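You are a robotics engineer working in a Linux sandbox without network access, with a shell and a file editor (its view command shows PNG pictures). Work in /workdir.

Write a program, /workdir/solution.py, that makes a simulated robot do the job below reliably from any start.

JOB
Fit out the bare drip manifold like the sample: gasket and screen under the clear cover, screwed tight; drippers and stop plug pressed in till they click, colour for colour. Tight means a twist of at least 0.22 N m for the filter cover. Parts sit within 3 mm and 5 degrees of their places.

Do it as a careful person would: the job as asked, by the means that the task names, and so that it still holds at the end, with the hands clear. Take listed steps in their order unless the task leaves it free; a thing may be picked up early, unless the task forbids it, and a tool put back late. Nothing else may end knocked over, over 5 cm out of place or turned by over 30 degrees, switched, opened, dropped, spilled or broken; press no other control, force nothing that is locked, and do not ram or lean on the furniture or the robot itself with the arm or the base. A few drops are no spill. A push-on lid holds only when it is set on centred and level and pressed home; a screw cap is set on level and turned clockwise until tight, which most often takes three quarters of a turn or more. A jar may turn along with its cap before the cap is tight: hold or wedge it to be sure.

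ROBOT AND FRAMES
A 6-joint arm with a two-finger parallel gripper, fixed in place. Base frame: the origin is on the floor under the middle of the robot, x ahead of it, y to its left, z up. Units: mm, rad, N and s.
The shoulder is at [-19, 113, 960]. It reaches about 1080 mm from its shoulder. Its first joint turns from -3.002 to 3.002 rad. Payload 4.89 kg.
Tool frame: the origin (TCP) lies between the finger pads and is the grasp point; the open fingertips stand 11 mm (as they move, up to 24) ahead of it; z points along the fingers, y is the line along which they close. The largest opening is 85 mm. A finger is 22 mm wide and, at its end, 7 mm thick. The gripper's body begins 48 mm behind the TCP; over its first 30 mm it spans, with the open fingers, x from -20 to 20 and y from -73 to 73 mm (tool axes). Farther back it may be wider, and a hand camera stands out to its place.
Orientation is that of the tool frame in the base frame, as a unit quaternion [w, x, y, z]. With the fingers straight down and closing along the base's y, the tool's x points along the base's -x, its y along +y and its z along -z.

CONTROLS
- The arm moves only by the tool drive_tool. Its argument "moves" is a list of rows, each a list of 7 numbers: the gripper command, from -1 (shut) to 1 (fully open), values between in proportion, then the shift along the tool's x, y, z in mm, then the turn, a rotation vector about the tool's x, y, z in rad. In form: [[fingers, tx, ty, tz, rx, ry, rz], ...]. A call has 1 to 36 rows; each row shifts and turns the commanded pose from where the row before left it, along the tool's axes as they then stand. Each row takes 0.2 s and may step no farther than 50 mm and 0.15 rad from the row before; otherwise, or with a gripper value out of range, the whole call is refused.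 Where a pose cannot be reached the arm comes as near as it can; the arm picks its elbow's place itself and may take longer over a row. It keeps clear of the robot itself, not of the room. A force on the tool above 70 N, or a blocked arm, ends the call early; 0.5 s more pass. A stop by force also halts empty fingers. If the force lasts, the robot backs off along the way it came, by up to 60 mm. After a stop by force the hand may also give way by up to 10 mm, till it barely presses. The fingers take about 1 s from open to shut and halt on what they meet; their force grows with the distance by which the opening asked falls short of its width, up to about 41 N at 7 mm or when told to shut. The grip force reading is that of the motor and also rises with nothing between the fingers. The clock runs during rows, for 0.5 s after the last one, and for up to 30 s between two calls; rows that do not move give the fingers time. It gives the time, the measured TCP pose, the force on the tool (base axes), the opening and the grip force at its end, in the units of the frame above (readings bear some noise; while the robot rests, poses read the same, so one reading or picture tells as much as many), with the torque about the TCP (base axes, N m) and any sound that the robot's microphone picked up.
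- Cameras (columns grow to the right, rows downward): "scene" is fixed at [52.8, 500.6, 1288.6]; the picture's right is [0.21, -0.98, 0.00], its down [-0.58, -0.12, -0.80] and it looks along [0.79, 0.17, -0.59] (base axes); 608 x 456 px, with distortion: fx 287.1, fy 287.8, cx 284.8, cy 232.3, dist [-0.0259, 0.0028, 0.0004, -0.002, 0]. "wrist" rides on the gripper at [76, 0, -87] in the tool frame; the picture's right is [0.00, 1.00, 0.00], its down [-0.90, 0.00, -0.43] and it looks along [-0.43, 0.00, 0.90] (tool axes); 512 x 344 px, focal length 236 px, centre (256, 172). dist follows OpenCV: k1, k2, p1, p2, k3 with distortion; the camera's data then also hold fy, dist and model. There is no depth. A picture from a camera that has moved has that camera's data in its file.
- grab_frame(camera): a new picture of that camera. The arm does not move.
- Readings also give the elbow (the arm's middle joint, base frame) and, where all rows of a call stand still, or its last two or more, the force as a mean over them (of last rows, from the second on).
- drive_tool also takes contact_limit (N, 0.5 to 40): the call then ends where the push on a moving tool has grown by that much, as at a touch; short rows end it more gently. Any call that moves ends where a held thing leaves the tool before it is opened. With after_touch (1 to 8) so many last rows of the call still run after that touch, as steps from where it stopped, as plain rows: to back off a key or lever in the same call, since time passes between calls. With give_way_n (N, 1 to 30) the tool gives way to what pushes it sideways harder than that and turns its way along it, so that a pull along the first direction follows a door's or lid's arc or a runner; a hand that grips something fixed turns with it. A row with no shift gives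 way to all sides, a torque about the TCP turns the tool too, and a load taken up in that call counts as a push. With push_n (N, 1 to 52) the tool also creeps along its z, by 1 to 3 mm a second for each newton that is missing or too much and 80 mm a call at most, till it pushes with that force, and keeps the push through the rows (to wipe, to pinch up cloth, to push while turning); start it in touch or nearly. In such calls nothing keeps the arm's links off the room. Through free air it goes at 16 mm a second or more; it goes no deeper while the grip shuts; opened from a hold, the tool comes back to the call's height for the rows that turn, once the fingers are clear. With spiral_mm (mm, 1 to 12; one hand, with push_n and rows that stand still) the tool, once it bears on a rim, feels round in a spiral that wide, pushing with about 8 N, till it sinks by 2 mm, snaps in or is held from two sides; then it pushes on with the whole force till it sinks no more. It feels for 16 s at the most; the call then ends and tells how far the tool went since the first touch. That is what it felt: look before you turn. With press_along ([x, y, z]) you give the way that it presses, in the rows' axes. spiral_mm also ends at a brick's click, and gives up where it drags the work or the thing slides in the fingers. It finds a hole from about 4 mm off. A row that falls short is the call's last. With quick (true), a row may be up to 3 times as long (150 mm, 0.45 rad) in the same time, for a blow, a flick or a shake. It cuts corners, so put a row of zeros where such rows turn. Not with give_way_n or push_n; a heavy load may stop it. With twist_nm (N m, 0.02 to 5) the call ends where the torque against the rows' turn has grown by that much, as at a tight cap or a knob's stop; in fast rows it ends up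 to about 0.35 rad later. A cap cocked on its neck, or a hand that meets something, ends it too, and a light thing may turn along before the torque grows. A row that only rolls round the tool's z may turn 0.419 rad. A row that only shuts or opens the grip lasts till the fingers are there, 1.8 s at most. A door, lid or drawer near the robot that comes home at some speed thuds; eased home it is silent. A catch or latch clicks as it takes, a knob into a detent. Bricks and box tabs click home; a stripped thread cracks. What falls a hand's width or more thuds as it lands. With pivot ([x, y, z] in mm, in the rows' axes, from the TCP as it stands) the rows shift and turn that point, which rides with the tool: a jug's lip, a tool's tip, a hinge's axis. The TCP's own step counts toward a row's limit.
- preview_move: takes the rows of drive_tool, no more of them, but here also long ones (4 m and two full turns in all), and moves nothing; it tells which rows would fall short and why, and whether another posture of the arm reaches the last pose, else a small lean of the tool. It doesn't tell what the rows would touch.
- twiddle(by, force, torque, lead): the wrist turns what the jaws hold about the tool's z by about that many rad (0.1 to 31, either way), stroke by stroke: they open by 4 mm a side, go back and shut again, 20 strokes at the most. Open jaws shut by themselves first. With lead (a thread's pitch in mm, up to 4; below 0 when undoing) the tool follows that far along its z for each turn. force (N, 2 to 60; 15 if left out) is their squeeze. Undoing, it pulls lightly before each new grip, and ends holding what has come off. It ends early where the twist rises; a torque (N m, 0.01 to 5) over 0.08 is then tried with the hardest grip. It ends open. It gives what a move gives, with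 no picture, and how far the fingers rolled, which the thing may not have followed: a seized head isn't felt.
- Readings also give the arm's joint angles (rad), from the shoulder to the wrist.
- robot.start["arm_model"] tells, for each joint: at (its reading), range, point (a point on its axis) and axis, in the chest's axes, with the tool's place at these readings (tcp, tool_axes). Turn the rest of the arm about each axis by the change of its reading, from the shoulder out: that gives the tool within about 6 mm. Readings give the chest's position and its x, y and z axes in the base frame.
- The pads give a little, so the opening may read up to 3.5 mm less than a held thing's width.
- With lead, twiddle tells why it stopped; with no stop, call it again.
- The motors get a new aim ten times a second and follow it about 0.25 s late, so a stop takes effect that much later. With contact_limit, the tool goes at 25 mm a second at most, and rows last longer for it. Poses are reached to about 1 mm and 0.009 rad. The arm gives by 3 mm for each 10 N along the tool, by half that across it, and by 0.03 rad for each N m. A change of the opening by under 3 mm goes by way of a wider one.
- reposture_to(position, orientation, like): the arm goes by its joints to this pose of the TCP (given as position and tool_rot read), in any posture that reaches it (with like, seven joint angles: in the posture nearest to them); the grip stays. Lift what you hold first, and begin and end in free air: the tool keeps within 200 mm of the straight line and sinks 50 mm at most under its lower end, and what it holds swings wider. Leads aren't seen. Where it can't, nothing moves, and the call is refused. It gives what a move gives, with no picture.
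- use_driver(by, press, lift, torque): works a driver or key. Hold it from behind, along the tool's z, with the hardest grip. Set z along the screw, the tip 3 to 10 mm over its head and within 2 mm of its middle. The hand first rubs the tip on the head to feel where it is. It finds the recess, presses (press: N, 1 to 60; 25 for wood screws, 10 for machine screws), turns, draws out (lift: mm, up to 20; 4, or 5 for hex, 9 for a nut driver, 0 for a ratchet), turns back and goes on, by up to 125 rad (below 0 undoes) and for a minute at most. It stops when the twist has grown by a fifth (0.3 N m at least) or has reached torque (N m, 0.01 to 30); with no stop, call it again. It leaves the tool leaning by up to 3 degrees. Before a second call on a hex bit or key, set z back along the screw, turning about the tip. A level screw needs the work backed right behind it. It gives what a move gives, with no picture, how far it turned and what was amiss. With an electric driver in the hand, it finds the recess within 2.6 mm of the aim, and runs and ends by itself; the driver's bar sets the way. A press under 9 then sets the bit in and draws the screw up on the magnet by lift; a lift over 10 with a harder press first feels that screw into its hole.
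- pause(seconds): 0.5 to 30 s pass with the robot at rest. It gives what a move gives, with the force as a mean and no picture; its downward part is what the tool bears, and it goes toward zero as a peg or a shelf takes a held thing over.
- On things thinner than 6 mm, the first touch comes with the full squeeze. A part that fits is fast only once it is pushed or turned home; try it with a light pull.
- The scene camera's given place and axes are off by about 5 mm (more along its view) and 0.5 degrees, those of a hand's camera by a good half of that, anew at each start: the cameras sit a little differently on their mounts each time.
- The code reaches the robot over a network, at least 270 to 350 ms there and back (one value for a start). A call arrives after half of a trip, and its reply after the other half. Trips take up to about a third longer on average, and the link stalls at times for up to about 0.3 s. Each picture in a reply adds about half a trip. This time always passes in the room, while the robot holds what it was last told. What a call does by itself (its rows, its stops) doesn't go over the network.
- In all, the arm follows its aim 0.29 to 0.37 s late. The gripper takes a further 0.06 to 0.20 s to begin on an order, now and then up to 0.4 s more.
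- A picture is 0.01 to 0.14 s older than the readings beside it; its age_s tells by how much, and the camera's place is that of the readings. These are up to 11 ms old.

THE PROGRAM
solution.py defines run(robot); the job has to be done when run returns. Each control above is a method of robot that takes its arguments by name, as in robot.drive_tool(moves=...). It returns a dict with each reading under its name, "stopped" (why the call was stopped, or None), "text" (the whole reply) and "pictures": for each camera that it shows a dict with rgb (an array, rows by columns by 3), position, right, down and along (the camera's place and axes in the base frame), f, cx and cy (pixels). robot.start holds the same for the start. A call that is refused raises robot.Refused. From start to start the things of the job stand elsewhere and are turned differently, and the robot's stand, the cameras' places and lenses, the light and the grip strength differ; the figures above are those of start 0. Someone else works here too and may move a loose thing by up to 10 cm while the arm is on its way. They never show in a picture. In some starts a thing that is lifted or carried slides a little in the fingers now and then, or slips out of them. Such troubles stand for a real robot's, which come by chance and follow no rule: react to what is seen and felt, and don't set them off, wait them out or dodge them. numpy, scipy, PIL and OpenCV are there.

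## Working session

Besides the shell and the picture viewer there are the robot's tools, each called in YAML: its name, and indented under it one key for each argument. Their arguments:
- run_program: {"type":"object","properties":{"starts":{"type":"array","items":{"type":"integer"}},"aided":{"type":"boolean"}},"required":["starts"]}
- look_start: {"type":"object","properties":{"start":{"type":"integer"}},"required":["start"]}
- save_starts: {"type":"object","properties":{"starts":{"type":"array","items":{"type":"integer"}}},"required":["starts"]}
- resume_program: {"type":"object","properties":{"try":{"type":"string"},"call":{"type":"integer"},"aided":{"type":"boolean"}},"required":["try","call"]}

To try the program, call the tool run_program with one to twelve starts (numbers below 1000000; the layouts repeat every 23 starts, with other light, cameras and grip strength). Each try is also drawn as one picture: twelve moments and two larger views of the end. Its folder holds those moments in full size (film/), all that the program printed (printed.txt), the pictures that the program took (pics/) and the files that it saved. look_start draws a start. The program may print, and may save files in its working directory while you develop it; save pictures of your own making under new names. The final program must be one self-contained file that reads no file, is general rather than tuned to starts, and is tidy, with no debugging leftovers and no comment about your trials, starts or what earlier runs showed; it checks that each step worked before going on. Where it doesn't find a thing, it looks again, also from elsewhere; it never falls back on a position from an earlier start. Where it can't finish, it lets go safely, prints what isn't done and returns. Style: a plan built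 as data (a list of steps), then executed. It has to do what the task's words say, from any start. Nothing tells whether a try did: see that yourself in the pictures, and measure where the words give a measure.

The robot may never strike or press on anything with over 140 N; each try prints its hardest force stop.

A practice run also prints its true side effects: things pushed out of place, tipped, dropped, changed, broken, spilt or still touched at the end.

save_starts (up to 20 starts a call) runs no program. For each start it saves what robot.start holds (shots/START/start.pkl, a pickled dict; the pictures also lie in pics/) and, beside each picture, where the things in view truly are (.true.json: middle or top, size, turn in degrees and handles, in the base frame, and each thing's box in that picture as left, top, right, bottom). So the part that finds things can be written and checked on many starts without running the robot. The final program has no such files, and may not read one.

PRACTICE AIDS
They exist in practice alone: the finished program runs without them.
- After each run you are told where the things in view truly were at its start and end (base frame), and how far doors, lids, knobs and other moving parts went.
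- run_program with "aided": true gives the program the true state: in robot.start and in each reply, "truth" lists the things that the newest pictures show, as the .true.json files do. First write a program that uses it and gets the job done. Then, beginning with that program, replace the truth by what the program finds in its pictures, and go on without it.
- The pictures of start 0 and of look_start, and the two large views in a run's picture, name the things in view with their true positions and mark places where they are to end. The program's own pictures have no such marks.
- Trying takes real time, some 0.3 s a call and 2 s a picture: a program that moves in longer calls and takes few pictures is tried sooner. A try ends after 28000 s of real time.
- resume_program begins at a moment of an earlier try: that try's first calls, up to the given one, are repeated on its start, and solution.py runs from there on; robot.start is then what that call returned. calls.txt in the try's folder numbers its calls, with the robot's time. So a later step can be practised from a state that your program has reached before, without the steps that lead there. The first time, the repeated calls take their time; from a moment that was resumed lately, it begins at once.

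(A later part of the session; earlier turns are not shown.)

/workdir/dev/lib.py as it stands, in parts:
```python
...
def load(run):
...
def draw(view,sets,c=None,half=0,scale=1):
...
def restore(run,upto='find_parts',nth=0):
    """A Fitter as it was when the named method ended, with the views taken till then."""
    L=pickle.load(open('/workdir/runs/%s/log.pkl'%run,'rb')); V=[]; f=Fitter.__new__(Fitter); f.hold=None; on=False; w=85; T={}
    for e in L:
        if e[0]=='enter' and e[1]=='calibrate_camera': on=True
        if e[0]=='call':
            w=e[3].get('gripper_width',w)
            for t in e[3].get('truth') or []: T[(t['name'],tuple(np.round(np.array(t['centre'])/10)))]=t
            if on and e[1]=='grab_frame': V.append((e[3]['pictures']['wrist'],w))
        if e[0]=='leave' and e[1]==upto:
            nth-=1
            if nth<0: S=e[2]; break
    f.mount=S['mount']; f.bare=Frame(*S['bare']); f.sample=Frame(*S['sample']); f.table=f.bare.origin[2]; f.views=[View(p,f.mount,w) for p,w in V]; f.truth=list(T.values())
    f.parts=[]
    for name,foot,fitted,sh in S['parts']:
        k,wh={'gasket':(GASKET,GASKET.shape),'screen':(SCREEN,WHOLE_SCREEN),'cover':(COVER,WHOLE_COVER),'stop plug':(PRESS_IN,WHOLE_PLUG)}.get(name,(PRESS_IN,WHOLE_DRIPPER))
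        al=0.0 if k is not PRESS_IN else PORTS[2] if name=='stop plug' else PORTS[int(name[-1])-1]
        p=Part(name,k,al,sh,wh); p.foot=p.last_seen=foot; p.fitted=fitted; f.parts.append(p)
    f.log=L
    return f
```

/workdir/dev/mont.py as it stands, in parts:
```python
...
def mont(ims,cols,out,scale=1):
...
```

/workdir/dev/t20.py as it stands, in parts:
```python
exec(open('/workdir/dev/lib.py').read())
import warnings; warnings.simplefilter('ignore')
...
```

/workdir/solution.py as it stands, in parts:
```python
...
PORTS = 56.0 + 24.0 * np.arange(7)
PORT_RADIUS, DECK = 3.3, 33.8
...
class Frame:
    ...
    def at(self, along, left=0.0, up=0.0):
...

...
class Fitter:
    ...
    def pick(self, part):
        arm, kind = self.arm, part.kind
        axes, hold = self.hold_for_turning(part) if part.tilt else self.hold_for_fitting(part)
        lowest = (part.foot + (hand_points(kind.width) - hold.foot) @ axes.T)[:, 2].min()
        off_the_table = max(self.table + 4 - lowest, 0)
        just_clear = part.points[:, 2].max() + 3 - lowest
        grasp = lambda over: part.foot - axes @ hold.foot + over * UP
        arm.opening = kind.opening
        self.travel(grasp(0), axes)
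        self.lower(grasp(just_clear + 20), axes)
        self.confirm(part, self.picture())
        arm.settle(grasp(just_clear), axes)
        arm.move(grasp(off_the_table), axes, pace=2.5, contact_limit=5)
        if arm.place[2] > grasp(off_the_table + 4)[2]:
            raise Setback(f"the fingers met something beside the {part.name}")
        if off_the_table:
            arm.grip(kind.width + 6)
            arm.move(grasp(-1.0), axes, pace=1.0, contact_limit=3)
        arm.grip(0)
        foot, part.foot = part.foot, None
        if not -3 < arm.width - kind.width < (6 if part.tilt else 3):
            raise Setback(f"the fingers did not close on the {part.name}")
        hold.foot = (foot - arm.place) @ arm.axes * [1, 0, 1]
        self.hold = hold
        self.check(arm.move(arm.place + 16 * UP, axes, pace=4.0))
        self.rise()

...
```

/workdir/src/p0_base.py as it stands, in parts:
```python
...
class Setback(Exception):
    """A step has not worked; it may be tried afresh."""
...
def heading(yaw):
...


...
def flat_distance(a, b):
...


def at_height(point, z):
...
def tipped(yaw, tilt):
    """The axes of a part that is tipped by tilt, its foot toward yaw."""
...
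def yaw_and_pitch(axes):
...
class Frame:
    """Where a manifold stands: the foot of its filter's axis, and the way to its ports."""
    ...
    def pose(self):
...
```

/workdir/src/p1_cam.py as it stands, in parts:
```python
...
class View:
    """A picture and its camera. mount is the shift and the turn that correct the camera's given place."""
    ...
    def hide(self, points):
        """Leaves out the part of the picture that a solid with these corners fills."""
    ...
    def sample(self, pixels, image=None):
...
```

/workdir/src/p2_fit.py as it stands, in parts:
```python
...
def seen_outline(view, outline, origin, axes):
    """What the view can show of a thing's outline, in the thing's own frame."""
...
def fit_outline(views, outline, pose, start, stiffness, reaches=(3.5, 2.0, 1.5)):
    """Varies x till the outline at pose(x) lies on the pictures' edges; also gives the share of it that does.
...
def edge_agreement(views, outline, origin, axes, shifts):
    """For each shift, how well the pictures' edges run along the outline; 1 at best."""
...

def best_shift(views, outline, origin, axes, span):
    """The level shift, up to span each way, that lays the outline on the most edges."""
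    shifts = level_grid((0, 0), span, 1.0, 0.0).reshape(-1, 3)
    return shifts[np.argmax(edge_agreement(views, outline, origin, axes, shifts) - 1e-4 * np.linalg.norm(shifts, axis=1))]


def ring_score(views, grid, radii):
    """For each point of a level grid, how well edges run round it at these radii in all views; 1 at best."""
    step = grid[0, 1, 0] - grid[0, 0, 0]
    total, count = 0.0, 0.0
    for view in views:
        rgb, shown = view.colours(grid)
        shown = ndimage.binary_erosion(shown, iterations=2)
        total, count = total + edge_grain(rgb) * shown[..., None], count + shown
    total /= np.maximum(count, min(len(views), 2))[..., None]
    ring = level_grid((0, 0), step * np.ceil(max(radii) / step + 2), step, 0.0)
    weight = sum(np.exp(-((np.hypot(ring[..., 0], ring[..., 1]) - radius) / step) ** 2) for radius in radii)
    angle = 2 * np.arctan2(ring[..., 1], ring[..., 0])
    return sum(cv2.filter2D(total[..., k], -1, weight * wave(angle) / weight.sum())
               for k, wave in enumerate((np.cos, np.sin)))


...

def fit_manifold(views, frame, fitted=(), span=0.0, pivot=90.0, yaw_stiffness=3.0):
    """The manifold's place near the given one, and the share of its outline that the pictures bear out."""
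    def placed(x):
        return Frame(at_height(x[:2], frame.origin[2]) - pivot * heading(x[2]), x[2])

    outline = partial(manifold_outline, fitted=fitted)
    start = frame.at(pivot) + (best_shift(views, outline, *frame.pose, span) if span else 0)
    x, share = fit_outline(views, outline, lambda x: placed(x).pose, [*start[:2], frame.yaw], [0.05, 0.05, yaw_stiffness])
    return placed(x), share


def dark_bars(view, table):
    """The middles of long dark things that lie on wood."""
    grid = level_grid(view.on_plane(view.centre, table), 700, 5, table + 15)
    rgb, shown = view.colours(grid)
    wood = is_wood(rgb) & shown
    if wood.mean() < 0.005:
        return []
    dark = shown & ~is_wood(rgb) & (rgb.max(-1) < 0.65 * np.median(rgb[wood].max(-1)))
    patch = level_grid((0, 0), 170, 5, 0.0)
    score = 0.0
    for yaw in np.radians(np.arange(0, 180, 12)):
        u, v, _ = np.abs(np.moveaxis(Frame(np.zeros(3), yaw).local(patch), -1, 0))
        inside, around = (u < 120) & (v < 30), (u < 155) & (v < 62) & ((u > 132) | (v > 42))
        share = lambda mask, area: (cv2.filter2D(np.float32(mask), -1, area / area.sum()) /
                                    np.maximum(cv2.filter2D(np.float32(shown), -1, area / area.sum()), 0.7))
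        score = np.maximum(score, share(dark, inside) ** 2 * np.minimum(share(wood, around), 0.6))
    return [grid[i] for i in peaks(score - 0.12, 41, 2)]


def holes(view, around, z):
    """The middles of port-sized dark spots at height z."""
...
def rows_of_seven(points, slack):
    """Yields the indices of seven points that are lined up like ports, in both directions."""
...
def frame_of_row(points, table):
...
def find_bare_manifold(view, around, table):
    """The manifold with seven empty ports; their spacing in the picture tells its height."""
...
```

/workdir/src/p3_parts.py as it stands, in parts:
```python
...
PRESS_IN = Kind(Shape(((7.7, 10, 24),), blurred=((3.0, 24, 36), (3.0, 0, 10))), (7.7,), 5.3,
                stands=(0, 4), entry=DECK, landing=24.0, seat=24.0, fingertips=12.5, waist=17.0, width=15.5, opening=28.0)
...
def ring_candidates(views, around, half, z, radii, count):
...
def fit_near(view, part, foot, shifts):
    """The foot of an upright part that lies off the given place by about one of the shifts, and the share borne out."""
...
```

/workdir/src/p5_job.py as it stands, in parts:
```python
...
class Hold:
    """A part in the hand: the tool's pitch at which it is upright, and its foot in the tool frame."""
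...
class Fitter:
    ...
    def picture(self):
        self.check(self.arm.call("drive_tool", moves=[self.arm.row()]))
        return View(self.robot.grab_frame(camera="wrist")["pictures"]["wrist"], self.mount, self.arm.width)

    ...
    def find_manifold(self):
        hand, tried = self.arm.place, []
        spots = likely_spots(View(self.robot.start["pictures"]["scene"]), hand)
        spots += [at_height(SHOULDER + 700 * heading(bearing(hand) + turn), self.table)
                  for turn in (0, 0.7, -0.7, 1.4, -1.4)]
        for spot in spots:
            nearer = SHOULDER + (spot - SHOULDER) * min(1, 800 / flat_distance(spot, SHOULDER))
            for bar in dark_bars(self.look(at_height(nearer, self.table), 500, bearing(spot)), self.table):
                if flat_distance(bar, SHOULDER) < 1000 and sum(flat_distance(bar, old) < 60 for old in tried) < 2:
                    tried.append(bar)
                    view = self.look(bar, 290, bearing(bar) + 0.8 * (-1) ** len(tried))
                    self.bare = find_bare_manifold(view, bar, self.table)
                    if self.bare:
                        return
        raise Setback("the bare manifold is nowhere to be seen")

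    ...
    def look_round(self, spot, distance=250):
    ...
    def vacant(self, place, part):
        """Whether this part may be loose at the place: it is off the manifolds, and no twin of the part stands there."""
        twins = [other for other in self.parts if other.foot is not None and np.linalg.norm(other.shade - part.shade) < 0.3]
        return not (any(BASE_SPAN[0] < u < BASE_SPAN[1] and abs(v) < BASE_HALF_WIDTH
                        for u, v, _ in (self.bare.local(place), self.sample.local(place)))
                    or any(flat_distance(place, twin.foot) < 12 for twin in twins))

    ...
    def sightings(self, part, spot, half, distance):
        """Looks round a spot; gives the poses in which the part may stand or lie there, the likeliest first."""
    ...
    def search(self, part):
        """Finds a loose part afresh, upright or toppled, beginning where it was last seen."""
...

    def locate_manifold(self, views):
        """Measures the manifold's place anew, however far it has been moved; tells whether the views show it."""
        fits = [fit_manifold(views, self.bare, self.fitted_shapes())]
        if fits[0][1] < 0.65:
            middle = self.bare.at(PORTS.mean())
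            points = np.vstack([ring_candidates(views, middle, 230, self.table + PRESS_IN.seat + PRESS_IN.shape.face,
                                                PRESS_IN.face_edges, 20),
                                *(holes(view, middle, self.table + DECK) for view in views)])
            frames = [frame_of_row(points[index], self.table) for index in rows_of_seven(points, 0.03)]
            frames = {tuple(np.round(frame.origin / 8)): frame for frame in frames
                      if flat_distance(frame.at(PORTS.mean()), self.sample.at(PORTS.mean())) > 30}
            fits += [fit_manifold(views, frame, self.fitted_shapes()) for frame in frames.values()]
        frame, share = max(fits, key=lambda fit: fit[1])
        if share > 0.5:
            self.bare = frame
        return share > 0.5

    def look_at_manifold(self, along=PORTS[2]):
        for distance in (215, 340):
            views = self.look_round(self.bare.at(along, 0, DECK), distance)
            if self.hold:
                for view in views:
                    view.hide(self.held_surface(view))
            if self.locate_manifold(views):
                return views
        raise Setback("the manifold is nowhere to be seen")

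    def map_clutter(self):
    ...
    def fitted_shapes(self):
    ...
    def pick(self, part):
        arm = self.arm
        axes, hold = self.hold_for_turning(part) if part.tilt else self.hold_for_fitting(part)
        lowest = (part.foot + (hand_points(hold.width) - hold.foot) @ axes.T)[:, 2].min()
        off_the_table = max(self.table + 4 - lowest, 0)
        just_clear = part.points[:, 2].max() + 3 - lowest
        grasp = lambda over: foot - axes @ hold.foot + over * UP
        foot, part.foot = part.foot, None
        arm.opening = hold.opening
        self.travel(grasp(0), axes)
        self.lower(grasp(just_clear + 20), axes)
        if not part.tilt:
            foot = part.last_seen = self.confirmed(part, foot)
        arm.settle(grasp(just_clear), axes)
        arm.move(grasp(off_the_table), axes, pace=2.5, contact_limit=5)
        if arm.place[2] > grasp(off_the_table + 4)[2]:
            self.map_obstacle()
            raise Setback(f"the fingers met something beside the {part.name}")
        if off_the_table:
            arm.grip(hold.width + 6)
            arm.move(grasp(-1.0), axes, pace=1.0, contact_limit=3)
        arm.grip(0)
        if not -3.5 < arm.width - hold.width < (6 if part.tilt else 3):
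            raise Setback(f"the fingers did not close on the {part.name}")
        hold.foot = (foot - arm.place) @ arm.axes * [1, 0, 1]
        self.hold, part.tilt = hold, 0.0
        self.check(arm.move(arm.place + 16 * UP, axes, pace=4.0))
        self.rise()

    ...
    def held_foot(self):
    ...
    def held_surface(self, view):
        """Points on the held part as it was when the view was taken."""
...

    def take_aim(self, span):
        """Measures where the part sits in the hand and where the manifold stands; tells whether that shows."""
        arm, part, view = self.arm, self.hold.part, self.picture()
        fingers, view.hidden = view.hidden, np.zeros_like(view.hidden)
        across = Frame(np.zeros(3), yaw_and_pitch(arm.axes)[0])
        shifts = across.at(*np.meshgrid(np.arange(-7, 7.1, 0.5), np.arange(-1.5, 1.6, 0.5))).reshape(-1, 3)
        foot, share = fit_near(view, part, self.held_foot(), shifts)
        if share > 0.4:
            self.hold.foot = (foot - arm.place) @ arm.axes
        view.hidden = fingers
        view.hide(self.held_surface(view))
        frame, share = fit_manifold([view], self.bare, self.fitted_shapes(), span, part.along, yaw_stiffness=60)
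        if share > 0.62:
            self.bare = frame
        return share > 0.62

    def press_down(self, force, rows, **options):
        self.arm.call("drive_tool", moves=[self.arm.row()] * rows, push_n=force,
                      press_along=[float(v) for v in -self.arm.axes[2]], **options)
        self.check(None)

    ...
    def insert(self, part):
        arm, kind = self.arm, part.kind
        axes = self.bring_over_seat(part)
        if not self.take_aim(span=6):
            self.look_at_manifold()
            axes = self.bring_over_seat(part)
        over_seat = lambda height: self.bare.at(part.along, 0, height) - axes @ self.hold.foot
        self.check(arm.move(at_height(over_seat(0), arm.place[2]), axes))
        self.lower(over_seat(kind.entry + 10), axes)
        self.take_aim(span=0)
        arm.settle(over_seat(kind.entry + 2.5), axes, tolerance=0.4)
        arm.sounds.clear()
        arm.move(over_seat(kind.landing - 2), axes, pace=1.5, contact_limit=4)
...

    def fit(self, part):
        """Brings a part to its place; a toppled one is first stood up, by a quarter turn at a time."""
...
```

```bash
cd /workdir && python - <<'EOF'
def sub(path, old, new):
    s=open(path).read(); assert s.count(old)==1,(path,s.count(old),old[:60]); open(path,'w').write(s.replace(old,new))
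J='src/p5_job.py'
sub(J,'''                    self.bare = find_bare_manifold(view, bar, self.table)
                    if self.bare:
                        return
''','''                    frame = find_bare_manifold(view, bar, self.table)
                    if frame:
                        self.bare = frame
                        return
''')
sub(J,"self.hold, part.tilt = hold, 0.0","self.hold = hold")
sub(J,"np.linalg.norm(other.shade - part.shade) < 0.3]","np.linalg.norm(other.shade - part.shade) < 0.5]")
sub('dev/lib.py',"if e[0]=='leave' and e[1]==upto:","if e[0]=='leave' and (e[1]==upto or (upto,e[1])==('find_parts','find_the_rest')):")
EOF
cat > dev/t21.py <<'EOF'
exec(open('/workdir/dev/lib.py').read())
np.set_printoptions(suppress=True,precision=2,linewidth=200)
for run in sys.argv[1:]:
    f=restore(run); L=f.log; w=85; prev=None; out=[]
    for e in L:
        if e[0]=='call':
            w=e[3].get('gripper_width',w)
            if e[1]=='grab_frame': pic=(e[3]['pictures']['wrist'],w)
        if e[0]=='leave' and e[1]=='take_aim':
            S=e[2]; name,pitch,foot=S['hold']
            if name==prev: continue
            prev=name
            for p,(n,ft,fitted,sh) in zip(f.parts,S['parts']): p.fitted=fitted
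            part=[p for p in f.parts if p.name==name][0]; f.hold=Hold(part,pitch,foot); fr=Frame(*S['bare'])
            v=View(pic[0],f.mount,pic[1]); v.hide(f.held_surface(v)); fit=f.fitted_shapes(); ol=partial(manifold_outline,fitted=fit)
            ks=np.arange(-4,5); res=[]
            for k in (0,-2,-1,1,2):
                g,share=fit_manifold([v],Frame(fr.at(24.0*k),fr.yaw),fit,6,part.along,60)
                sc=edge_agreement([v],ol,*g.pose,24.0*ks[:,None]*heading(g.yaw))
                res.append('%d:%.2f>%d(%.2f)'%(k,share,ks[sc.argmax()]+k,sc[4]-np.delete(sc,4).max()))
            print(run[-2:],name[-6:],' '.join(res))
EOF
python dev/t21.py 021_start70 021_start75 & python dev/t21.py 021_start67 > /tmp/o1; wait; cat /tmp/o1
```

```text
70 gasket 0:1.00>0(0.50) -2:0.40>0(-0.36) -1:0.53>0(-0.36) 1:0.77>0(-0.08) 2:0.89>2(0.12)
70 screen 0:0.90>0(0.82) -2:0.23>0(-0.39) -1:0.32>0(-0.14) 1:0.32>0(-0.18) 2:0.41>0(-0.47)
70 cover 0:0.92>0(0.71) -2:0.22>0(-0.20) -1:0.33>-1(0.04) 1:0.42>0(-0.40) 2:0.44>0(-0.15)
70 port 7 0:1.00>0(0.27) -2:0.84>0(-0.17) -1:0.87>0(-0.14) 1:0.82>0(-0.05) 2:0.84>2(0.00)
70 port 6 0:0.99>0(0.26) -2:0.67>0(-0.07) -1:0.73>0(-0.09) 1:0.92>1(0.03) 2:0.60>1(-0.04)
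70 port 5 0:1.00>0(0.24) -2:0.55>-1(-0.06) -1:0.80>-1(0.04) 1:0.65>0(-0.05) 2:0.49>1(-0.01)
70 port 4 0:0.90>0(0.43) -2:0.57>-1(-0.04) -1:0.72>0(-0.04) 1:0.53>0(-0.10) 2:0.38>2(0.00)
70 port 2 0:0.74>0(0.55) -2:0.27>0(-0.21) -1:0.42>-1(0.03) 1:0.36>0(-0.37) 2:0.33>0(-0.18)
70 port 1 0:0.95>0(0.48) -2:0.60>-2(0.07) -1:0.51>0(-0.21) 1:0.50>0(-0.20) 2:0.49>2(0.04)
70 p plug 0:0.87>0(0.43) -2:0.57>0(-0.03) -1:0.57>0(-0.18) 1:0.39>0(-0.28) 2:0.30>0(-0.14)
75 gasket 0:0.99>0(0.45) -2:0.37>0(-0.32) -1:0.54>0(-0.31) 1:0.81>0(-0.07) 2:0.88>2(0.14)
75 screen 0:0.79>0(0.81) -2:0.27>0(-0.36) -1:0.38>0(-0.18) 1:0.39>0(-0.24) 2:0.53>0(-0.45)
75 cover 0:0.69>0(0.76) -2:0.26>0(-0.21) -1:0.35>0(-0.12) 1:0.48>0(-0.11) 2:0.54>0(-0.37)
75 port 7 0:1.00>0(0.26) -2:0.85>0(-0.15) -1:0.89>0(-0.13) 1:0.83>0(-0.02) 2:0.86>2(0.01)
75 port 6 0:0.99>0(0.23) -2:0.67>0(-0.07) -1:0.73>0(-0.07) 1:0.93>1(0.04) 2:0.60>1(-0.03)
75 port 5 0:0.99>0(0.27) -2:0.56>-1(-0.11) -1:0.79>-1(0.05) 1:0.61>0(-0.03) 2:0.50>2(0.01)
75 port 4 0:0.89>0(0.42) -2:0.56>-1(-0.02) -1:0.71>0(-0.04) 1:0.50>0(-0.09) 2:0.38>0(-0.00)
75 port 2 0:0.87>0(0.50) -2:0.38>-2(0.01) -1:0.45>0(-0.35) 1:0.38>0(-0.45) 2:0.34>0(-0.26)
75 port 1 0:0.97>0(0.43) -2:0.61>-2(0.02) -1:0.57>0(-0.20) 1:0.52>0(-0.19) 2:0.51>2(0.04)
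75 p plug 0:0.89>0(0.45) -2:0.60>0(-0.04) -1:0.53>0(-0.18) 1:0.41>0(-0.30) 2:0.38>0(-0.13)
67 gasket 0:1.00>0(0.50) -2:0.38>0(-0.37) -1:0.53>0(-0.38) 1:0.77>0(-0.13) 2:0.78>2(0.03)
67 screen 0:0.93>0(0.86) -2:0.28>0(-0.37) -1:0.38>0(-0.20) 1:0.42>0(-0.21) 2:0.61>0(-0.40)
67 cover 0:0.88>0(0.74) -2:0.23>0(-0.15) -1:0.33>0(-0.06) 1:0.42>0(-0.17) 2:0.65>0(-0.38)
67 port 7 0:1.00>0(0.21) -2:0.88>0(-0.12) -1:0.90>0(-0.10) 1:0.86>0(-0.01) 2:0.67>1(-0.06)
67 port 6 0:1.00>0(0.20) -2:0.72>-1(-0.03) -1:0.77>-1(0.01) 1:0.73>1(0.01) 2:0.54>2(0.04)
67 port 5 0:0.90>0(0.34) -2:0.58>-1(-0.06) -1:0.74>0(-0.03) 1:0.56>0(-0.11) 2:0.46>0(-0.07)
67 port 4 0:0.93>0(0.47) -2:0.82>-2(0.15) -1:0.73>-1(0.04) 1:0.63>0(-0.06) 2:0.49>0(-0.13)
67 port 2 0:0.80>0(0.62) -2:0.28>0(-0.43) -1:0.38>0(-0.42) 1:0.40>0(-0.48) 2:0.29>0(-0.34)
67 port 1 0:0.96>0(0.44) -2:0.58>0(-0.00) -1:0.53>0(-0.19) 1:0.61>0(-0.20) 2:0.60>2(0.01)
67 p plug 0:0.86>0(0.46) -2:0.61>0(-0.02) -1:0.55>0(-0.19) 1:0.43>0(-0.30) 2:0.40>0(-0.15)
```

```bash
cd /workdir && cat > dev/t22.py <<'EOF'
exec(open('/workdir/dev/lib.py').read())
np.set_printoptions(suppress=True,precision=2,linewidth=200)
for run in sys.argv[1:]:
    f=restore(run); L=f.log; w=85; prev=None; out=[[],[]]; bad=[[],[]]
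    for e in L:
        if e[0]=='call':
            w=e[3].get('gripper_width',w)
            if e[1]=='grab_frame': pic=(e[3]['pictures']['wrist'],w)
        if e[0]=='leave' and e[1]=='take_aim':
            S=e[2]; name,pitch,foot=S['hold']; second=int(name==prev); prev=name
            for p,(n,ft,fitted,sh) in zip(f.parts,S['parts']): p.fitted=fitted
            part=[p for p in f.parts if p.name==name][0]; f.hold=Hold(part,pitch,foot); fr=Frame(*S['bare'])
            v=View(pic[0],f.mount,pic[1]); v.hide(f.held_surface(v)); fit=f.fitted_shapes(); ol=partial(manifold_outline,fitted=fit)
            ks=np.arange(-4,5)
            for k in (0,-1,1,2):
                g,share=fit_manifold([v],Frame(fr.at(24.0*k),fr.yaw),fit,0,part.along,60)
                sc=edge_agreement([v],ol,*g.pose,24.0*ks[:,None]*heading(g.yaw)); m=sc[4]-np.delete(sc,4).max()
                if k==0: out[second].append('%.2f/%.2f'%(share,m))
                elif share>0.6: bad[second].append(m)
    for s in (0,1): print(run[-2:],s,' '.join(out[s]),'| wrong max %.2f'%max(bad[s] or [-1]))
EOF
python dev/t22.py 021_start69 021_start70 021_start71 021_start72 021_start73 & python dev/t22.py 021_start67 021_start74 021_start75 021_start76 021_start77 > /tmp/o1; wait; cat /tmp/o1
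```

```text
69 0 1.00/0.51 0.94/0.78 0.97/0.80 1.00/0.26 0.99/0.30 1.00/0.26 0.95/0.39 0.80/0.53 0.97/0.49 0.85/0.47 | wrong max 0.14
69 1 0.88/0.45 0.88/0.62 0.91/0.65 0.76/0.20 0.76/0.24 0.77/0.29 0.85/0.31 0.65/0.51 0.86/0.49 0.88/0.42 | wrong max 0.35
70 0 1.00/0.50 0.90/0.82 0.92/0.71 1.00/0.27 0.99/0.26 1.00/0.24 0.90/0.43 0.74/0.55 0.95/0.48 0.87/0.43 | wrong max 0.12
70 1 0.88/0.48 0.82/0.51 0.92/0.58 0.89/0.21 0.92/0.22 0.87/0.29 0.91/0.29 0.75/0.56 0.85/0.46 0.87/0.41 | wrong max 0.22
71 0 0.97/0.55 0.97/0.88 0.92/0.76 0.85/0.44 0.82/0.43 0.92/0.57 0.91/0.44 0.79/0.52 0.97/0.46 0.90/0.46 | wrong max 0.24
71 1 0.89/0.45 0.94/0.68 0.94/0.58 0.92/0.40 0.96/0.60 0.90/0.61 0.82/0.37 0.70/0.53 0.83/0.47 0.88/0.41 | wrong max 0.27
72 0 0.99/0.51 0.94/0.86 0.92/0.70 0.97/0.53 0.99/0.35 0.88/0.53 0.91/0.39 0.83/0.60 0.87/0.46 0.91/0.48 | wrong max 0.23
72 1 0.96/0.41 0.91/0.73 0.94/0.59 0.94/0.49 0.82/0.22 0.90/0.61 0.87/0.27 0.78/0.58 0.81/0.54 0.85/0.42 | wrong max 0.35
73 0 0.90/0.56 0.91/0.85 0.88/0.60 1.00/0.55 0.97/0.44 0.99/0.27 0.94/0.38 0.95/0.23 0.97/0.48 0.85/0.49 | wrong max 0.35
73 1 0.84/0.48 0.90/0.72 0.87/0.49 0.80/0.57 0.94/0.76 0.82/0.26 0.89/0.33 0.87/0.30 0.85/0.46 0.86/0.41 | wrong max 0.53
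67 0 1.00/0.50 0.93/0.86 0.88/0.74 1.00/0.21 1.00/0.20 0.90/0.34 0.93/0.47 0.80/0.62 0.96/0.44 0.86/0.46 | wrong max 0.04
67 1 0.90/0.39 0.90/0.60 0.83/0.73 0.83/0.20 0.84/0.23 0.87/0.27 0.93/0.37 0.72/0.58 0.85/0.44 0.84/0.40 | wrong max 0.20
74 0 1.00/0.49 0.89/0.77 0.93/0.68 0.86/0.47 0.82/0.51 1.00/0.25 0.90/0.38 0.88/0.48 0.96/0.45 0.84/0.36 | wrong max 0.11
74 1 0.91/0.45 0.80/0.54 0.91/0.60 0.88/0.35 0.95/0.63 0.85/0.29 0.86/0.32 0.78/0.48 0.84/0.46 0.92/0.40 | wrong max 0.20
75 0 0.99/0.45 0.79/0.81 0.69/0.76 1.00/0.26 0.99/0.23 0.99/0.27 0.89/0.42 0.87/0.50 0.97/0.43 0.89/0.45 | wrong max 0.14
75 1 0.90/0.41 0.74/0.54 0.69/0.70 0.81/0.21 0.82/0.22 0.80/0.26 0.86/0.30 0.76/0.47 0.82/0.49 0.86/0.35 | wrong max 0.21
76 0 1.00/0.48 0.75/0.77 0.78/0.78 0.99/0.23 0.96/0.54 0.99/0.24 0.82/0.40 0.79/0.52 0.95/0.47 0.80/0.48 | wrong max 0.35
76 1 0.89/0.44 0.71/0.56 0.74/0.72 0.76/0.20 0.92/0.69 0.79/0.27 0.86/0.31 0.67/0.49 0.88/0.46 0.82/0.41 | wrong max 0.47
77 0 0.96/0.52 0.92/0.85 0.93/0.75 1.00/0.26 1.00/0.24 1.00/0.25 0.89/0.43 0.74/0.49 0.95/0.47 0.77/0.44 | wrong max 0.07
77 1 0.98/0.47 0.87/0.69 0.90/0.62 0.84/0.22 0.84/0.23 0.85/0.29 0.86/0.30 0.72/0.45 0.89/0.45 0.87/0.34 | wrong max 0.29
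```

```bash
cd /workdir && python - <<'EOF'
s=open('dev/t22.py').read()
s=s.replace("sc=edge_agreement([v],ol,*g.pose,24.0*ks[:,None]*heading(g.yaw));","sc=np.array([edge_agreement([v],ol,*Frame(g.at(24.0*j),g.yaw).pose,NO_SHIFT)[0] for j in ks]);")
open('dev/t22.py','w').write(s)
EOF
python dev/t22.py 021_start69 021_start70 021_start71 021_start72 021_start73 & python dev/t22.py 021_start67 021_start74 021_start75 021_start76 021_start77 > /tmp/o1; wait; cat /tmp/o1
```

```text
69 0 1.00/0.07 0.94/0.62 0.97/0.58 1.00/0.13 0.99/0.10 1.00/0.18 0.95/0.22 0.80/0.47 0.97/0.41 0.85/0.23 | wrong max -0.10
69 1 0.88/0.09 0.88/0.32 0.91/0.02 0.76/0.01 0.76/0.06 0.77/0.01 0.85/0.06 0.65/0.42 0.86/0.35 0.88/0.15 | wrong max -0.01
70 0 1.00/0.07 0.90/0.54 0.92/0.51 1.00/0.14 0.99/0.10 1.00/0.19 0.90/0.25 0.74/0.48 0.95/0.38 0.87/0.21 | wrong max -0.09
70 1 0.88/0.10 0.82/0.43 0.92/0.09 0.89/0.00 0.92/0.08 0.87/-0.08 0.91/0.05 0.75/0.44 0.85/0.33 0.87/0.14 | wrong max 0.08
71 0 0.97/0.12 0.97/0.63 0.92/0.63 0.85/0.06 0.82/0.35 0.92/0.02 0.91/0.20 0.79/0.44 0.97/0.42 0.90/0.23 | wrong max -0.02
71 1 0.89/0.08 0.94/0.14 0.94/0.09 0.92/0.01 0.96/0.03 0.90/0.16 0.82/0.08 0.70/0.45 0.83/0.33 0.88/0.14 | wrong max -0.01
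72 0 0.99/0.16 0.94/0.46 0.92/0.48 0.97/0.02 0.99/0.13 0.88/0.10 0.91/0.21 0.83/0.52 0.87/0.32 0.91/0.25 | wrong max -0.07
72 1 0.96/0.12 0.91/0.24 0.94/0.14 0.94/-0.00 0.82/0.05 0.90/0.16 0.87/0.00 0.78/0.51 0.81/0.23 0.85/0.13 | wrong max 0.00
73 0 0.90/0.32 0.91/0.67 0.88/0.31 1.00/0.21 0.97/0.01 0.99/0.22 0.94/0.23 0.95/0.16 0.97/0.37 0.85/0.26 | wrong max -0.01
73 1 0.84/0.13 0.90/0.39 0.87/0.17 0.80/0.33 0.94/0.01 0.82/0.04 0.89/0.08 0.87/0.08 0.85/0.29 0.86/0.18 | wrong max -0.00
67 0 1.00/0.17 0.93/0.52 0.88/0.53 1.00/0.10 1.00/0.22 0.90/0.21 0.93/0.03 0.80/0.56 0.96/0.38 0.86/0.23 | wrong max -0.10
67 1 0.90/0.08 0.90/0.09 0.83/0.38 0.83/0.01 0.84/0.09 0.87/0.06 0.93/0.10 0.72/0.52 0.85/0.32 0.84/0.12 | wrong max -0.01
74 0 1.00/0.09 0.89/0.66 0.93/0.50 0.86/0.25 0.82/0.34 1.00/0.19 0.90/0.21 0.88/0.40 0.96/0.41 0.84/0.30 | wrong max -0.16
74 1 0.91/0.09 0.80/0.47 0.91/0.12 0.88/0.06 0.95/0.04 0.85/0.06 0.86/0.10 0.78/0.27 0.84/0.32 0.92/0.22 | wrong max -0.04
75 0 0.99/0.03 0.79/0.35 0.69/0.58 1.00/0.13 0.99/0.08 0.99/0.20 0.89/0.20 0.87/0.44 0.97/0.39 0.89/0.22 | wrong max -0.08
75 1 0.90/0.09 0.74/0.28 0.69/0.32 0.81/-0.00 0.82/0.07 0.80/-0.02 0.86/0.08 0.76/0.22 0.82/0.36 0.86/0.10 | wrong max 0.02
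76 0 1.00/0.06 0.75/0.55 0.78/0.58 0.99/0.11 0.96/-0.01 0.99/0.20 0.82/0.20 0.79/0.44 0.95/0.41 0.80/0.24 | wrong max 0.01
76 1 0.89/0.16 0.71/0.46 0.74/0.38 0.76/0.02 0.92/0.02 0.79/0.03 0.86/0.07 0.67/0.22 0.88/0.31 0.82/0.13 | wrong max -0.01
77 0 0.96/0.22 0.92/0.35 0.93/0.48 1.00/0.11 1.00/0.09 1.00/0.19 0.89/0.22 0.74/0.41 0.95/0.43 0.77/0.29 | wrong max -0.09
77 1 0.98/0.13 0.87/0.21 0.90/0.11 0.84/-0.00 0.84/0.05 0.85/-0.06 0.86/0.07 0.72/0.16 0.89/0.29 0.87/0.12 | wrong max 0.06
```

```bash
cd /workdir && python - <<'EOF'
import glob,re,numpy as np
A=[[],[]]; Lk=[]
for f in glob.glob('runs/02[01]_*/trace.txt'):
    k=0
    for l in open(f):
        m=re.search(r'(take_aim|look_at_manifold) manifold d\(tool\) \[(.*)\] dyaw (\S+) share (\S+)',l)
        if m:
            v=(np.linalg.norm([float(x) for x in m.group(2).split()]),abs(float(m.group(3))),float(m.group(4)))
            if m.group(1)=='take_aim': A[k%2].append(v); k+=1
            else: Lk.append(v)
for a in A+[Lk]: print(len(a),np.percentile(a,[0,1,10,50,90,99,100],axis=0).T.round(2))
EOF
```

```text
240 [[0.05 0.05 0.12 0.35 0.71 1.43 2.04]
 [0.   0.   0.01 0.05 0.18 0.43 0.52]
 [0.7  0.72 0.79 0.93 1.   1.   1.  ]]
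240 [[0.02 0.03 0.12 0.27 0.51 0.67 0.84]
 [0.   0.   0.01 0.03 0.12 0.23 0.35]
 [0.57 0.63 0.73 0.85 0.94 1.   1.  ]]
130 [[0.01 0.03 0.09 0.29 0.7  1.24 2.77]
 [0.   0.   0.01 0.05 0.15 0.4  1.47]
 [0.74 0.75 0.8  0.86 0.93 0.96 0.96]]
```

```bash
cd /workdir && python - <<'EOF'
def sub(path, old, new):
    s=open(path).read(); assert s.count(old)==1,(path,s.count(old),old[:60]); open(path,'w').write(s.replace(old,new))
def between(path, a, b, new):
    s=open(path).read(); i=s.index(a); j=s.index(b,i); open(path,'w').write(s[:i]+new+s[j:])
J='src/p5_job.py'; F='src/p2_fit.py'
sub(F,'''def dark_bars(view, table):''','''def off_by_whole_ports(views, frame, fitted, leeway):
    """Whether the pictures bear the manifold out better further along its row: all ports look alike."""
    def agreement(along):
        return edge_agreement(views, partial(manifold_outline, fitted=fitted), *Frame(frame.at(along), frame.yaw).pose, NO_SHIFT)[0]

    return any(agreement(side * along) > agreement(0.0) + leeway for along in PORTS[1:5] - PORTS[0] for side in (-1, 1))


def dark_bars(view, table):''')
between(J,'    def locate_manifold','    def look_at_manifold','''    def locate_manifold(self, views):
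        """Measures the manifold's place anew, however far it has been moved; tells whether the views show it."""
        middle, face = self.bare.at(PORTS.mean()), self.table + PRESS_IN.seat + PRESS_IN.shape.face
        points = np.vstack([ring_candidates(views, middle, 230, face, PRESS_IN.face_edges, 20),
                            *(holes(view, middle, self.table + DECK) for view in views)])
        rows = [frame_of_row(points[index], self.table) for index in rows_of_seven(points, 0.03)]
        rows = {tuple(np.round(frame.origin / 8)): frame for frame in rows
                if flat_distance(frame.at(PORTS.mean()), self.sample.at(PORTS.mean())) > 30}
        fits = [fit_manifold(views, frame, self.fitted_shapes()) for frame in (self.bare, *rows.values())]
        frame, share = max(fits, key=lambda fit: fit[1])
        found = share > 0.55 and not off_by_whole_ports(views, frame, self.fitted_shapes(), 0.0)
        if found:
            self.bare = frame
        return found

''')
between(J,'    def take_aim','    def press_down','''    def take_aim(self, leeway):
        """Measures where the part sits in the hand and where its seat is; tells whether the manifold has stayed put."""
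        arm, part, view = self.arm, self.hold.part, self.picture()
        fingers, view.hidden = view.hidden, np.zeros_like(view.hidden)
        across = Frame(np.zeros(3), yaw_and_pitch(arm.axes)[0])
        shifts = across.at(*np.meshgrid(np.arange(-7, 7.1, 0.5), np.arange(-1.5, 1.6, 0.5))).reshape(-1, 3)
        foot, share = fit_near(view, part, self.held_foot(), shifts)
        if share > 0.4:
            self.hold.foot = (foot - arm.place) @ arm.axes
        view.hidden = fingers
        view.hide(self.held_surface(view))
        frame, share = fit_manifold([view], self.bare, self.fitted_shapes(), part.along, yaw_stiffness=60)
        stayed = (share > 0.55 and flat_distance(frame.at(part.along), self.bare.at(part.along)) < 2.5
                  and not off_by_whole_ports([view], frame, self.fitted_shapes(), leeway))
        if stayed:
            self.bare = frame
        return stayed

''')
between(F,'def fit_manifold','def off_by_whole','''def fit_manifold(views, frame, fitted=(), pivot=90.0, yaw_stiffness=3.0):
    """The manifold's place near the given one, and the share of its outline that the pictures bear out."""
    def placed(x):
        return Frame(at_height(x[:2], frame.origin[2]) - pivot * heading(x[2]), x[2])

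    x, share = fit_outline(views, partial(manifold_outline, fitted=fitted), lambda x: placed(x).pose,
                           [*frame.at(pivot)[:2], frame.yaw], [0.05, 0.05, yaw_stiffness])
    return placed(x), share


''')
between(F,'def best_shift','def ring_score','')
sub(J,"        if not self.take_aim(span=6):\n","        if not self.take_aim(leeway=0.0):\n")
sub(J,"        self.take_aim(span=0)\n","""        if not self.take_aim(leeway=0.1) and not self.hold.misses:
            self.hold.misses += 1
            raise Setback(f"the seat of the {part.name} is not where it was")
""")
EOF
cat > dev/t23.py <<'EOF'
exec(open('/workdir/dev/lib.py').read())
np.set_printoptions(suppress=True,precision=2,linewidth=200); rng=np.random.default_rng(0)
for run in sys.argv[1:]:
    f=restore(run); L=f.log; w=85; pics=[]; sets=[]; out=[]
    for e in L:
        if e[0]=='call':
            w=e[3].get('gripper_width',w)
            if e[1]=='grab_frame': pics.append((e[3]['pictures']['wrist'],w))
        if e[0]=='leave' and e[1]=='look_at_manifold': sets.append((pics[-3:],e[2]))
        if e[0]=='leave' and e[1]=='calibrate_camera': cal=pics[-6:-3]
        if e[0]=='leave' and e[1]=='find_parts': sets.append((cal,e[2]))
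    for P,S in sets:
        for p,(n,ft,fitted,sh) in zip(f.parts,S['parts']): p.fitted=fitted
        fr=Frame(*S['bare']); V=[View(p,f.mount,w) for p,w in P]; o=[]
        for d,y in (([0,0],0),([48,0],0),(rng.uniform(-70,70,2),rng.uniform(-.3,.3))):
            f.bare=Frame(fr.at(*d),fr.yaw+y); t0=time.process_time(); ok=f.locate_manifold(V); o.append('%s%.1f'%('' if ok else 'NO',flat_distance(f.bare.at(100),fr.at(100))))
        out.append('%d:'%sum(p.fitted for p in f.parts)+','.join(o))
    print(run[-2:],'  '.join(out),'%.1fs'%(time.process_time()-t0),flush=True)
EOF
python dev/t23.py 021_start69 021_start70 021_start71 021_start72 021_start73 021_start66 & python dev/t23.py 021_start67 021_start74 021_start75 021_start76 021_start77 021_start68 > /tmp/o1; wait; cat /tmp/o1
```

```text
69 0:0.0,0.0,0.0  1:0.0,0.0,0.0  2:0.0,0.0,0.0  3:0.0,0.0,0.0  3:0.0,0.0,0.0  10:0.0,0.0,0.0 1.8s
70 0:0.0,0.0,0.0  1:0.0,0.0,0.0  2:0.0,0.0,0.0  3:0.0,0.0,0.0  3:0.0,0.0,0.0  10:0.0,0.0,0.0 1.3s
71 0:0.0,0.0,0.0  1:0.0,0.0,0.0  2:0.0,0.0,0.0  3:0.0,0.0,0.0  3:0.0,0.0,0.0  10:0.0,0.0,0.0 1.3s
72 0:0.0,0.0,0.0  1:0.0,0.0,0.0  2:0.0,0.0,0.0  3:0.0,0.0,0.0  3:0.0,0.0,0.0  10:0.0,0.0,0.0 1.3s
73 0:0.0,0.0,0.0  1:0.0,0.0,0.0  2:0.0,0.0,0.0  3:0.0,0.0,0.0  3:0.0,0.0,0.0  10:0.0,0.0,0.0 1.8s
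66 0:0.1,0.1,0.1  1:0.0,0.0,0.0  2:0.0,0.0,0.0  3:0.0,0.0,0.0  3:0.0,0.1,0.1  9:0.0,0.0,0.0  9:NO0.0,NO48.0,NO75.6  9:0.0,0.0,0.0  9:NO0.0,NO48.0,NO42.7  9:0.0,0.0,0.0  9:NO0.0,NO48.0,NO31.3 1.1s
67 0:0.1,0.1,0.1  1:0.0,0.0,0.0  2:0.0,0.0,0.0  3:0.0,0.0,0.0  3:0.0,0.0,0.0  10:0.0,0.0,0.0 1.8s
74 0:0.1,0.1,0.1  1:0.0,0.0,0.0  2:0.0,0.0,0.0  3:0.0,0.0,0.0  3:0.0,0.0,0.0  10:0.0,0.0,0.1 1.2s
75 0:0.0,0.0,0.0  1:0.0,NO48.0,NO20.5  2:0.0,0.0,0.0  3:0.0,NO48.0,NO62.5  3:0.0,0.0,0.0  10:0.0,0.0,0.0 1.6s
76 0:0.1,0.1,0.1  1:0.0,NO48.0,NO74.6  2:0.0,0.0,0.0  3:0.0,NO48.0,NO20.8  3:0.0,NO48.0,NO68.5  10:0.0,0.0,0.0 1.5s
77 0:0.0,0.0,0.0  1:0.0,0.0,0.0  2:0.0,0.0,0.0  3:0.0,0.0,0.0  3:0.0,0.0,0.0  10:0.0,0.0,0.0 1.1s
68 0:0.1,0.1,0.1  1:0.0,0.0,0.0  2:0.0,0.0,0.0  3:0.0,0.0,0.0  3:0.0,0.0,0.0  9:0.0,0.0,0.0  9:NO0.0,NO48.0,NO75.6  9:0.0,0.0,0.1  9:NO0.0,NO48.0,NO42.7  9:0.0,0.0,0.0  9:NO0.0,NO48.0,NO31.3  9:0.0,0.0,0.5  9:NO0.0,NO48.0,NO79.8  9:0.0,0.0,0.6  9:NO0.0,NO48.0,NO42.8 1.0s
```

```bash
cd /workdir && grep -n "look_at\|setback" runs/021_start66/trace.txt | tail -22 | cut -c1-150; python - <<'EOF'
exec(open('/workdir/dev/lib.py').read())
f=restore('021_start66'); L=f.log; pics=[]; sets=[]; w=85
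for e in L:
    if e[0]=='call':
        w=e[3].get('gripper_width',w)
        if e[1]=='grab_frame': pics.append((e[3]['pictures']['wrist'],w))
    if e[0]=='leave' and e[1]=='look_at_manifold': sets.append((pics[-3:],e[2]))
ims=[]
for P,S in sets[4:6]:
    for p,(n,ft,fitted,sh) in zip(f.parts,S['parts']): p.fitted=fitted
    fr=Frame(*S['bare']); V=[View(p,f.mount,w) for p,w in P]
    print(fit_manifold(V,fr,f.fitted_shapes())[1],S['hold'])
    for v in V:
        pts=seen_outline(v,partial(manifold_outline,fitted=f.fitted_shapes()),*fr.pose)[0]; ims.append(draw(v,[fr.origin+pts@fr.pose[1].T]))
mont(ims,3,'/workdir/v/a.png',1.0)
EOF
```

```text
13:    look_at_manifold manifold d(tool) [-0.45 -0.14 -0.03] dyaw -0.14 share 0.90
22:    look_at_manifold manifold d(tool) [-0.33 -0.28 -0.02] dyaw -0.27 share 0.82
33:    look_at_manifold manifold d(tool) [-0.48  0.12 -0.03] dyaw -0.16 share 0.80
37:    look_at_manifold manifold d(tool) [0.11 0.39 0.01] dyaw 0.07 share 0.80
83:setback: fit the stop plug: the stop plug is not where it was
84:    look_at_manifold manifold d(tool) [0.69 0.33 0.04] dyaw 0.42 share 0.83
86:setback: fit the stop plug: the fingers did not close on the stop plug
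87:    look_at_manifold manifold d(tool) [-0.02 -0.03 -0.  ] dyaw -0.02 share 0.81
89:setback: fit the stop plug: the fingers did not close on the stop plug
90:    look_at_manifold manifold d(tool) [0.1  0.04 0.01] dyaw -0.02 share 0.82
98:setback: fit the stop plug: the stop plug does not go in
105:setback: fit the stop plug: the stop plug does not go in
112:setback: fit the stop plug: the stop plug does not go in
0.8293216630196937 None
0.8119533527696793 None
```

View /workdir/v/a.png

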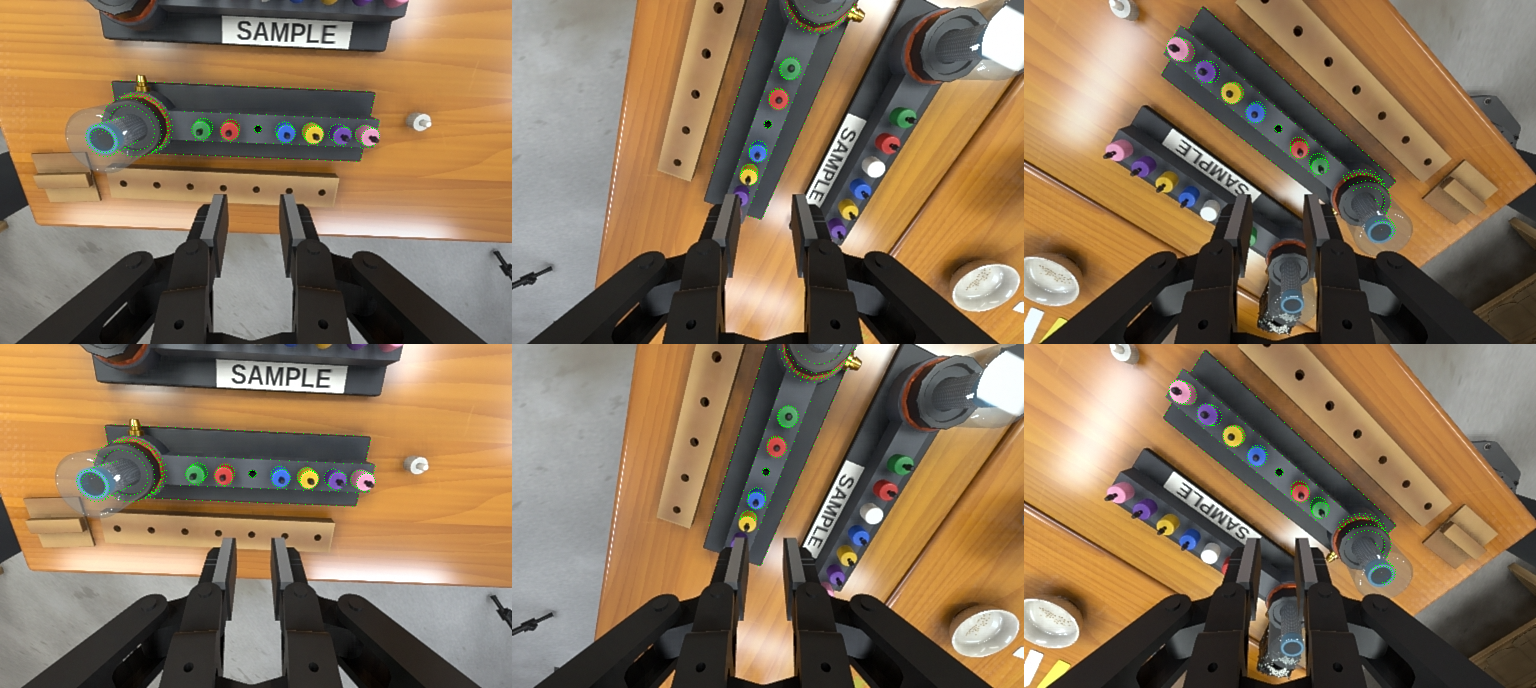

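```bash
cd /workdir && python - <<'EOF'
def sub(path, old, new):
    s=open(path).read(); assert s.count(old)==1,(path,s.count(old),old[:60]); open(path,'w').write(s.replace(old,new))
J='src/p5_job.py'
sub(J,'''        for distance in (215, 340):
            views = self.look_round(self.bare.at(along, 0, DECK), distance)
''','''        for aim, distance in ((along, 215), (PORTS[3], 240), (PORTS[3], 340)):
            views = self.look_round(self.bare.at(aim, 0, DECK), distance)
''')
EOF
cat > dev/t24.py <<'EOF'
exec(open('/workdir/dev/lib.py').read())
np.set_printoptions(suppress=True,precision=1)
S=pickle.load(open('/workdir/dev/top.pkl','rb')); F={}
for run,name,close,wide,t in S[int(sys.argv[1])::2]:
    if run not in F: F[run]=restore(run); F[run].map_clutter(); F[run].log=None; F[run].views=None
    f=F[run]; p=[p for p in f.parts if p.name==name][0]; c=np.array(t['centre'],float); p.foot=None; o=[]
    for P,spot,half in ((wide,c+[40,-30,0],220),(close,c,30+p.whole.height)):
        W=[View(q,f.mount,w) for q,w in P]; t0=time.process_time(); f.look_round=lambda *a: W
        R=f.sightings(p,spot,half,0)
        o.append(' '.join('%s%.2f/%d'%('*'*int(flat_distance(r.foot+tipped(r.yaw,r.tilt)[:,2]*p.whole.height/2,c)<6),r.score,np.degrees(r.tilt)) for r in R)+' (%.0fs)'%(time.process_time()-t0))
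    print(run[-2:],name[-9:],'tilt',t['tilt'],' || '.join(o),flush=True)
EOF
python dev/t24.py 0 & python dev/t24.py 1 > /tmp/o1; wait; cat /tmp/o1
```

```text
63 stop plug tilt 91 *0.96/90 0.57/90 0.56/90 (12s) || *0.99/90 (2s)
63 screen tilt 0 *1.26/0 *1.26/0 (4s) || *1.20/0 *1.20/0 (3s)
63 cover tilt 0  (12s) || *0.64/0 *0.64/0 (10s)
63 of port 6 tilt 0 *1.04/0 *1.04/0 (5s) || *1.06/0 *1.06/0 (2s)
63 of port 5 tilt 0 *1.00/0 *1.00/0 (15s) || *0.96/0 *0.96/0 0.61/90 0.57/90 (14s)
63 of port 2 tilt 0 *1.00/0 *1.00/0 (16s) || *1.00/0 *1.00/0 (10s)
67 screen tilt 0 *1.22/0 *1.22/0 (9s) || *1.13/0 *1.13/0 (4s)
67 cover tilt 0 *0.89/0 *0.89/0 (11s) || *0.89/0 *0.89/0 (5s)
67 of port 6 tilt 0 *0.94/0 *0.94/0 (3s) || *1.04/0 *1.04/0 (2s)
67 of port 2 tilt 91 *0.77/90 (12s) || *0.81/90 (5s)
73 stop plug tilt 0 *1.39/0 *1.39/0 0.67/90 0.57/90 (9s) || *1.31/0 *1.31/0 (5s)
73 screen tilt 0 *1.23/0 *1.23/0 (5s) || *1.18/0 *1.18/0 *1.18/0 (5s)
73 cover tilt 0 *0.85/0 *0.84/0 (13s) || *0.88/0 *0.88/0 (5s)
73 of port 6 tilt 0 *1.00/0 *1.00/0 (3s) || *1.03/0 *1.03/0 (2s)
73 of port 5 tilt 0 *1.04/0 *1.04/0 (13s) || *1.10/0 *1.10/0 (15s)
73 of port 2 tilt 91 *0.79/90 (14s) || *0.83/90 (15s)
66 stop plug tilt 180 *1.10/180 *1.10/180 (10s) || *1.10/180 (2s)
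63 screen tilt 90 *0.89/90 *0.86/90 (4s) || *1.03/90 *1.02/90 (4s)
63 cover tilt 92 *0.65/90 (10s) ||  (13s)
63 of port 6 tilt 91 *0.91/90 (4s) || *0.93/90 (1s)
63 of port 5 tilt 91 *0.82/90 (14s) || *0.85/90 0.56/90 (11s)
63 of port 2 tilt 91 *0.84/90 (15s) || *0.94/90 (5s)
67 screen tilt 90 *0.70/90 *0.70/90 (10s) || *0.81/90 *0.81/90 (4s)
67 cover tilt 92 *0.80/90 (8s) || *0.80/90 (2s)
67 of port 6 tilt 91 *0.87/90 (2s) || *0.89/90 (1s)
67 of port 5 tilt 91 *0.93/90 (12s) || *0.84/90 (9s)
73 stop plug tilt 91 *1.08/90 0.76/90 (9s) || *0.98/90 (2s)
73 screen tilt 90 *0.78/90 *0.78/90 (3s) || *0.87/90 *0.87/90 (5s)
73 cover tilt 93 *0.68/90 (6s) || *0.77/90 (2s)
73 of port 6 tilt 91 *0.94/90 (2s) || *0.93/90 (1s)
73 of port 5 tilt 91 *0.93/90 (14s) || *0.85/90 (7s)
73 of port 2 tilt 91 *0.80/90 (15s) || *0.85/90 (12s)
66 stop plug tilt 180 *1.11/180 (8s) || *1.11/180 (3s)
68 stop plug tilt 180 *1.04/180 (11s) || *1.04/180 (2s)
```

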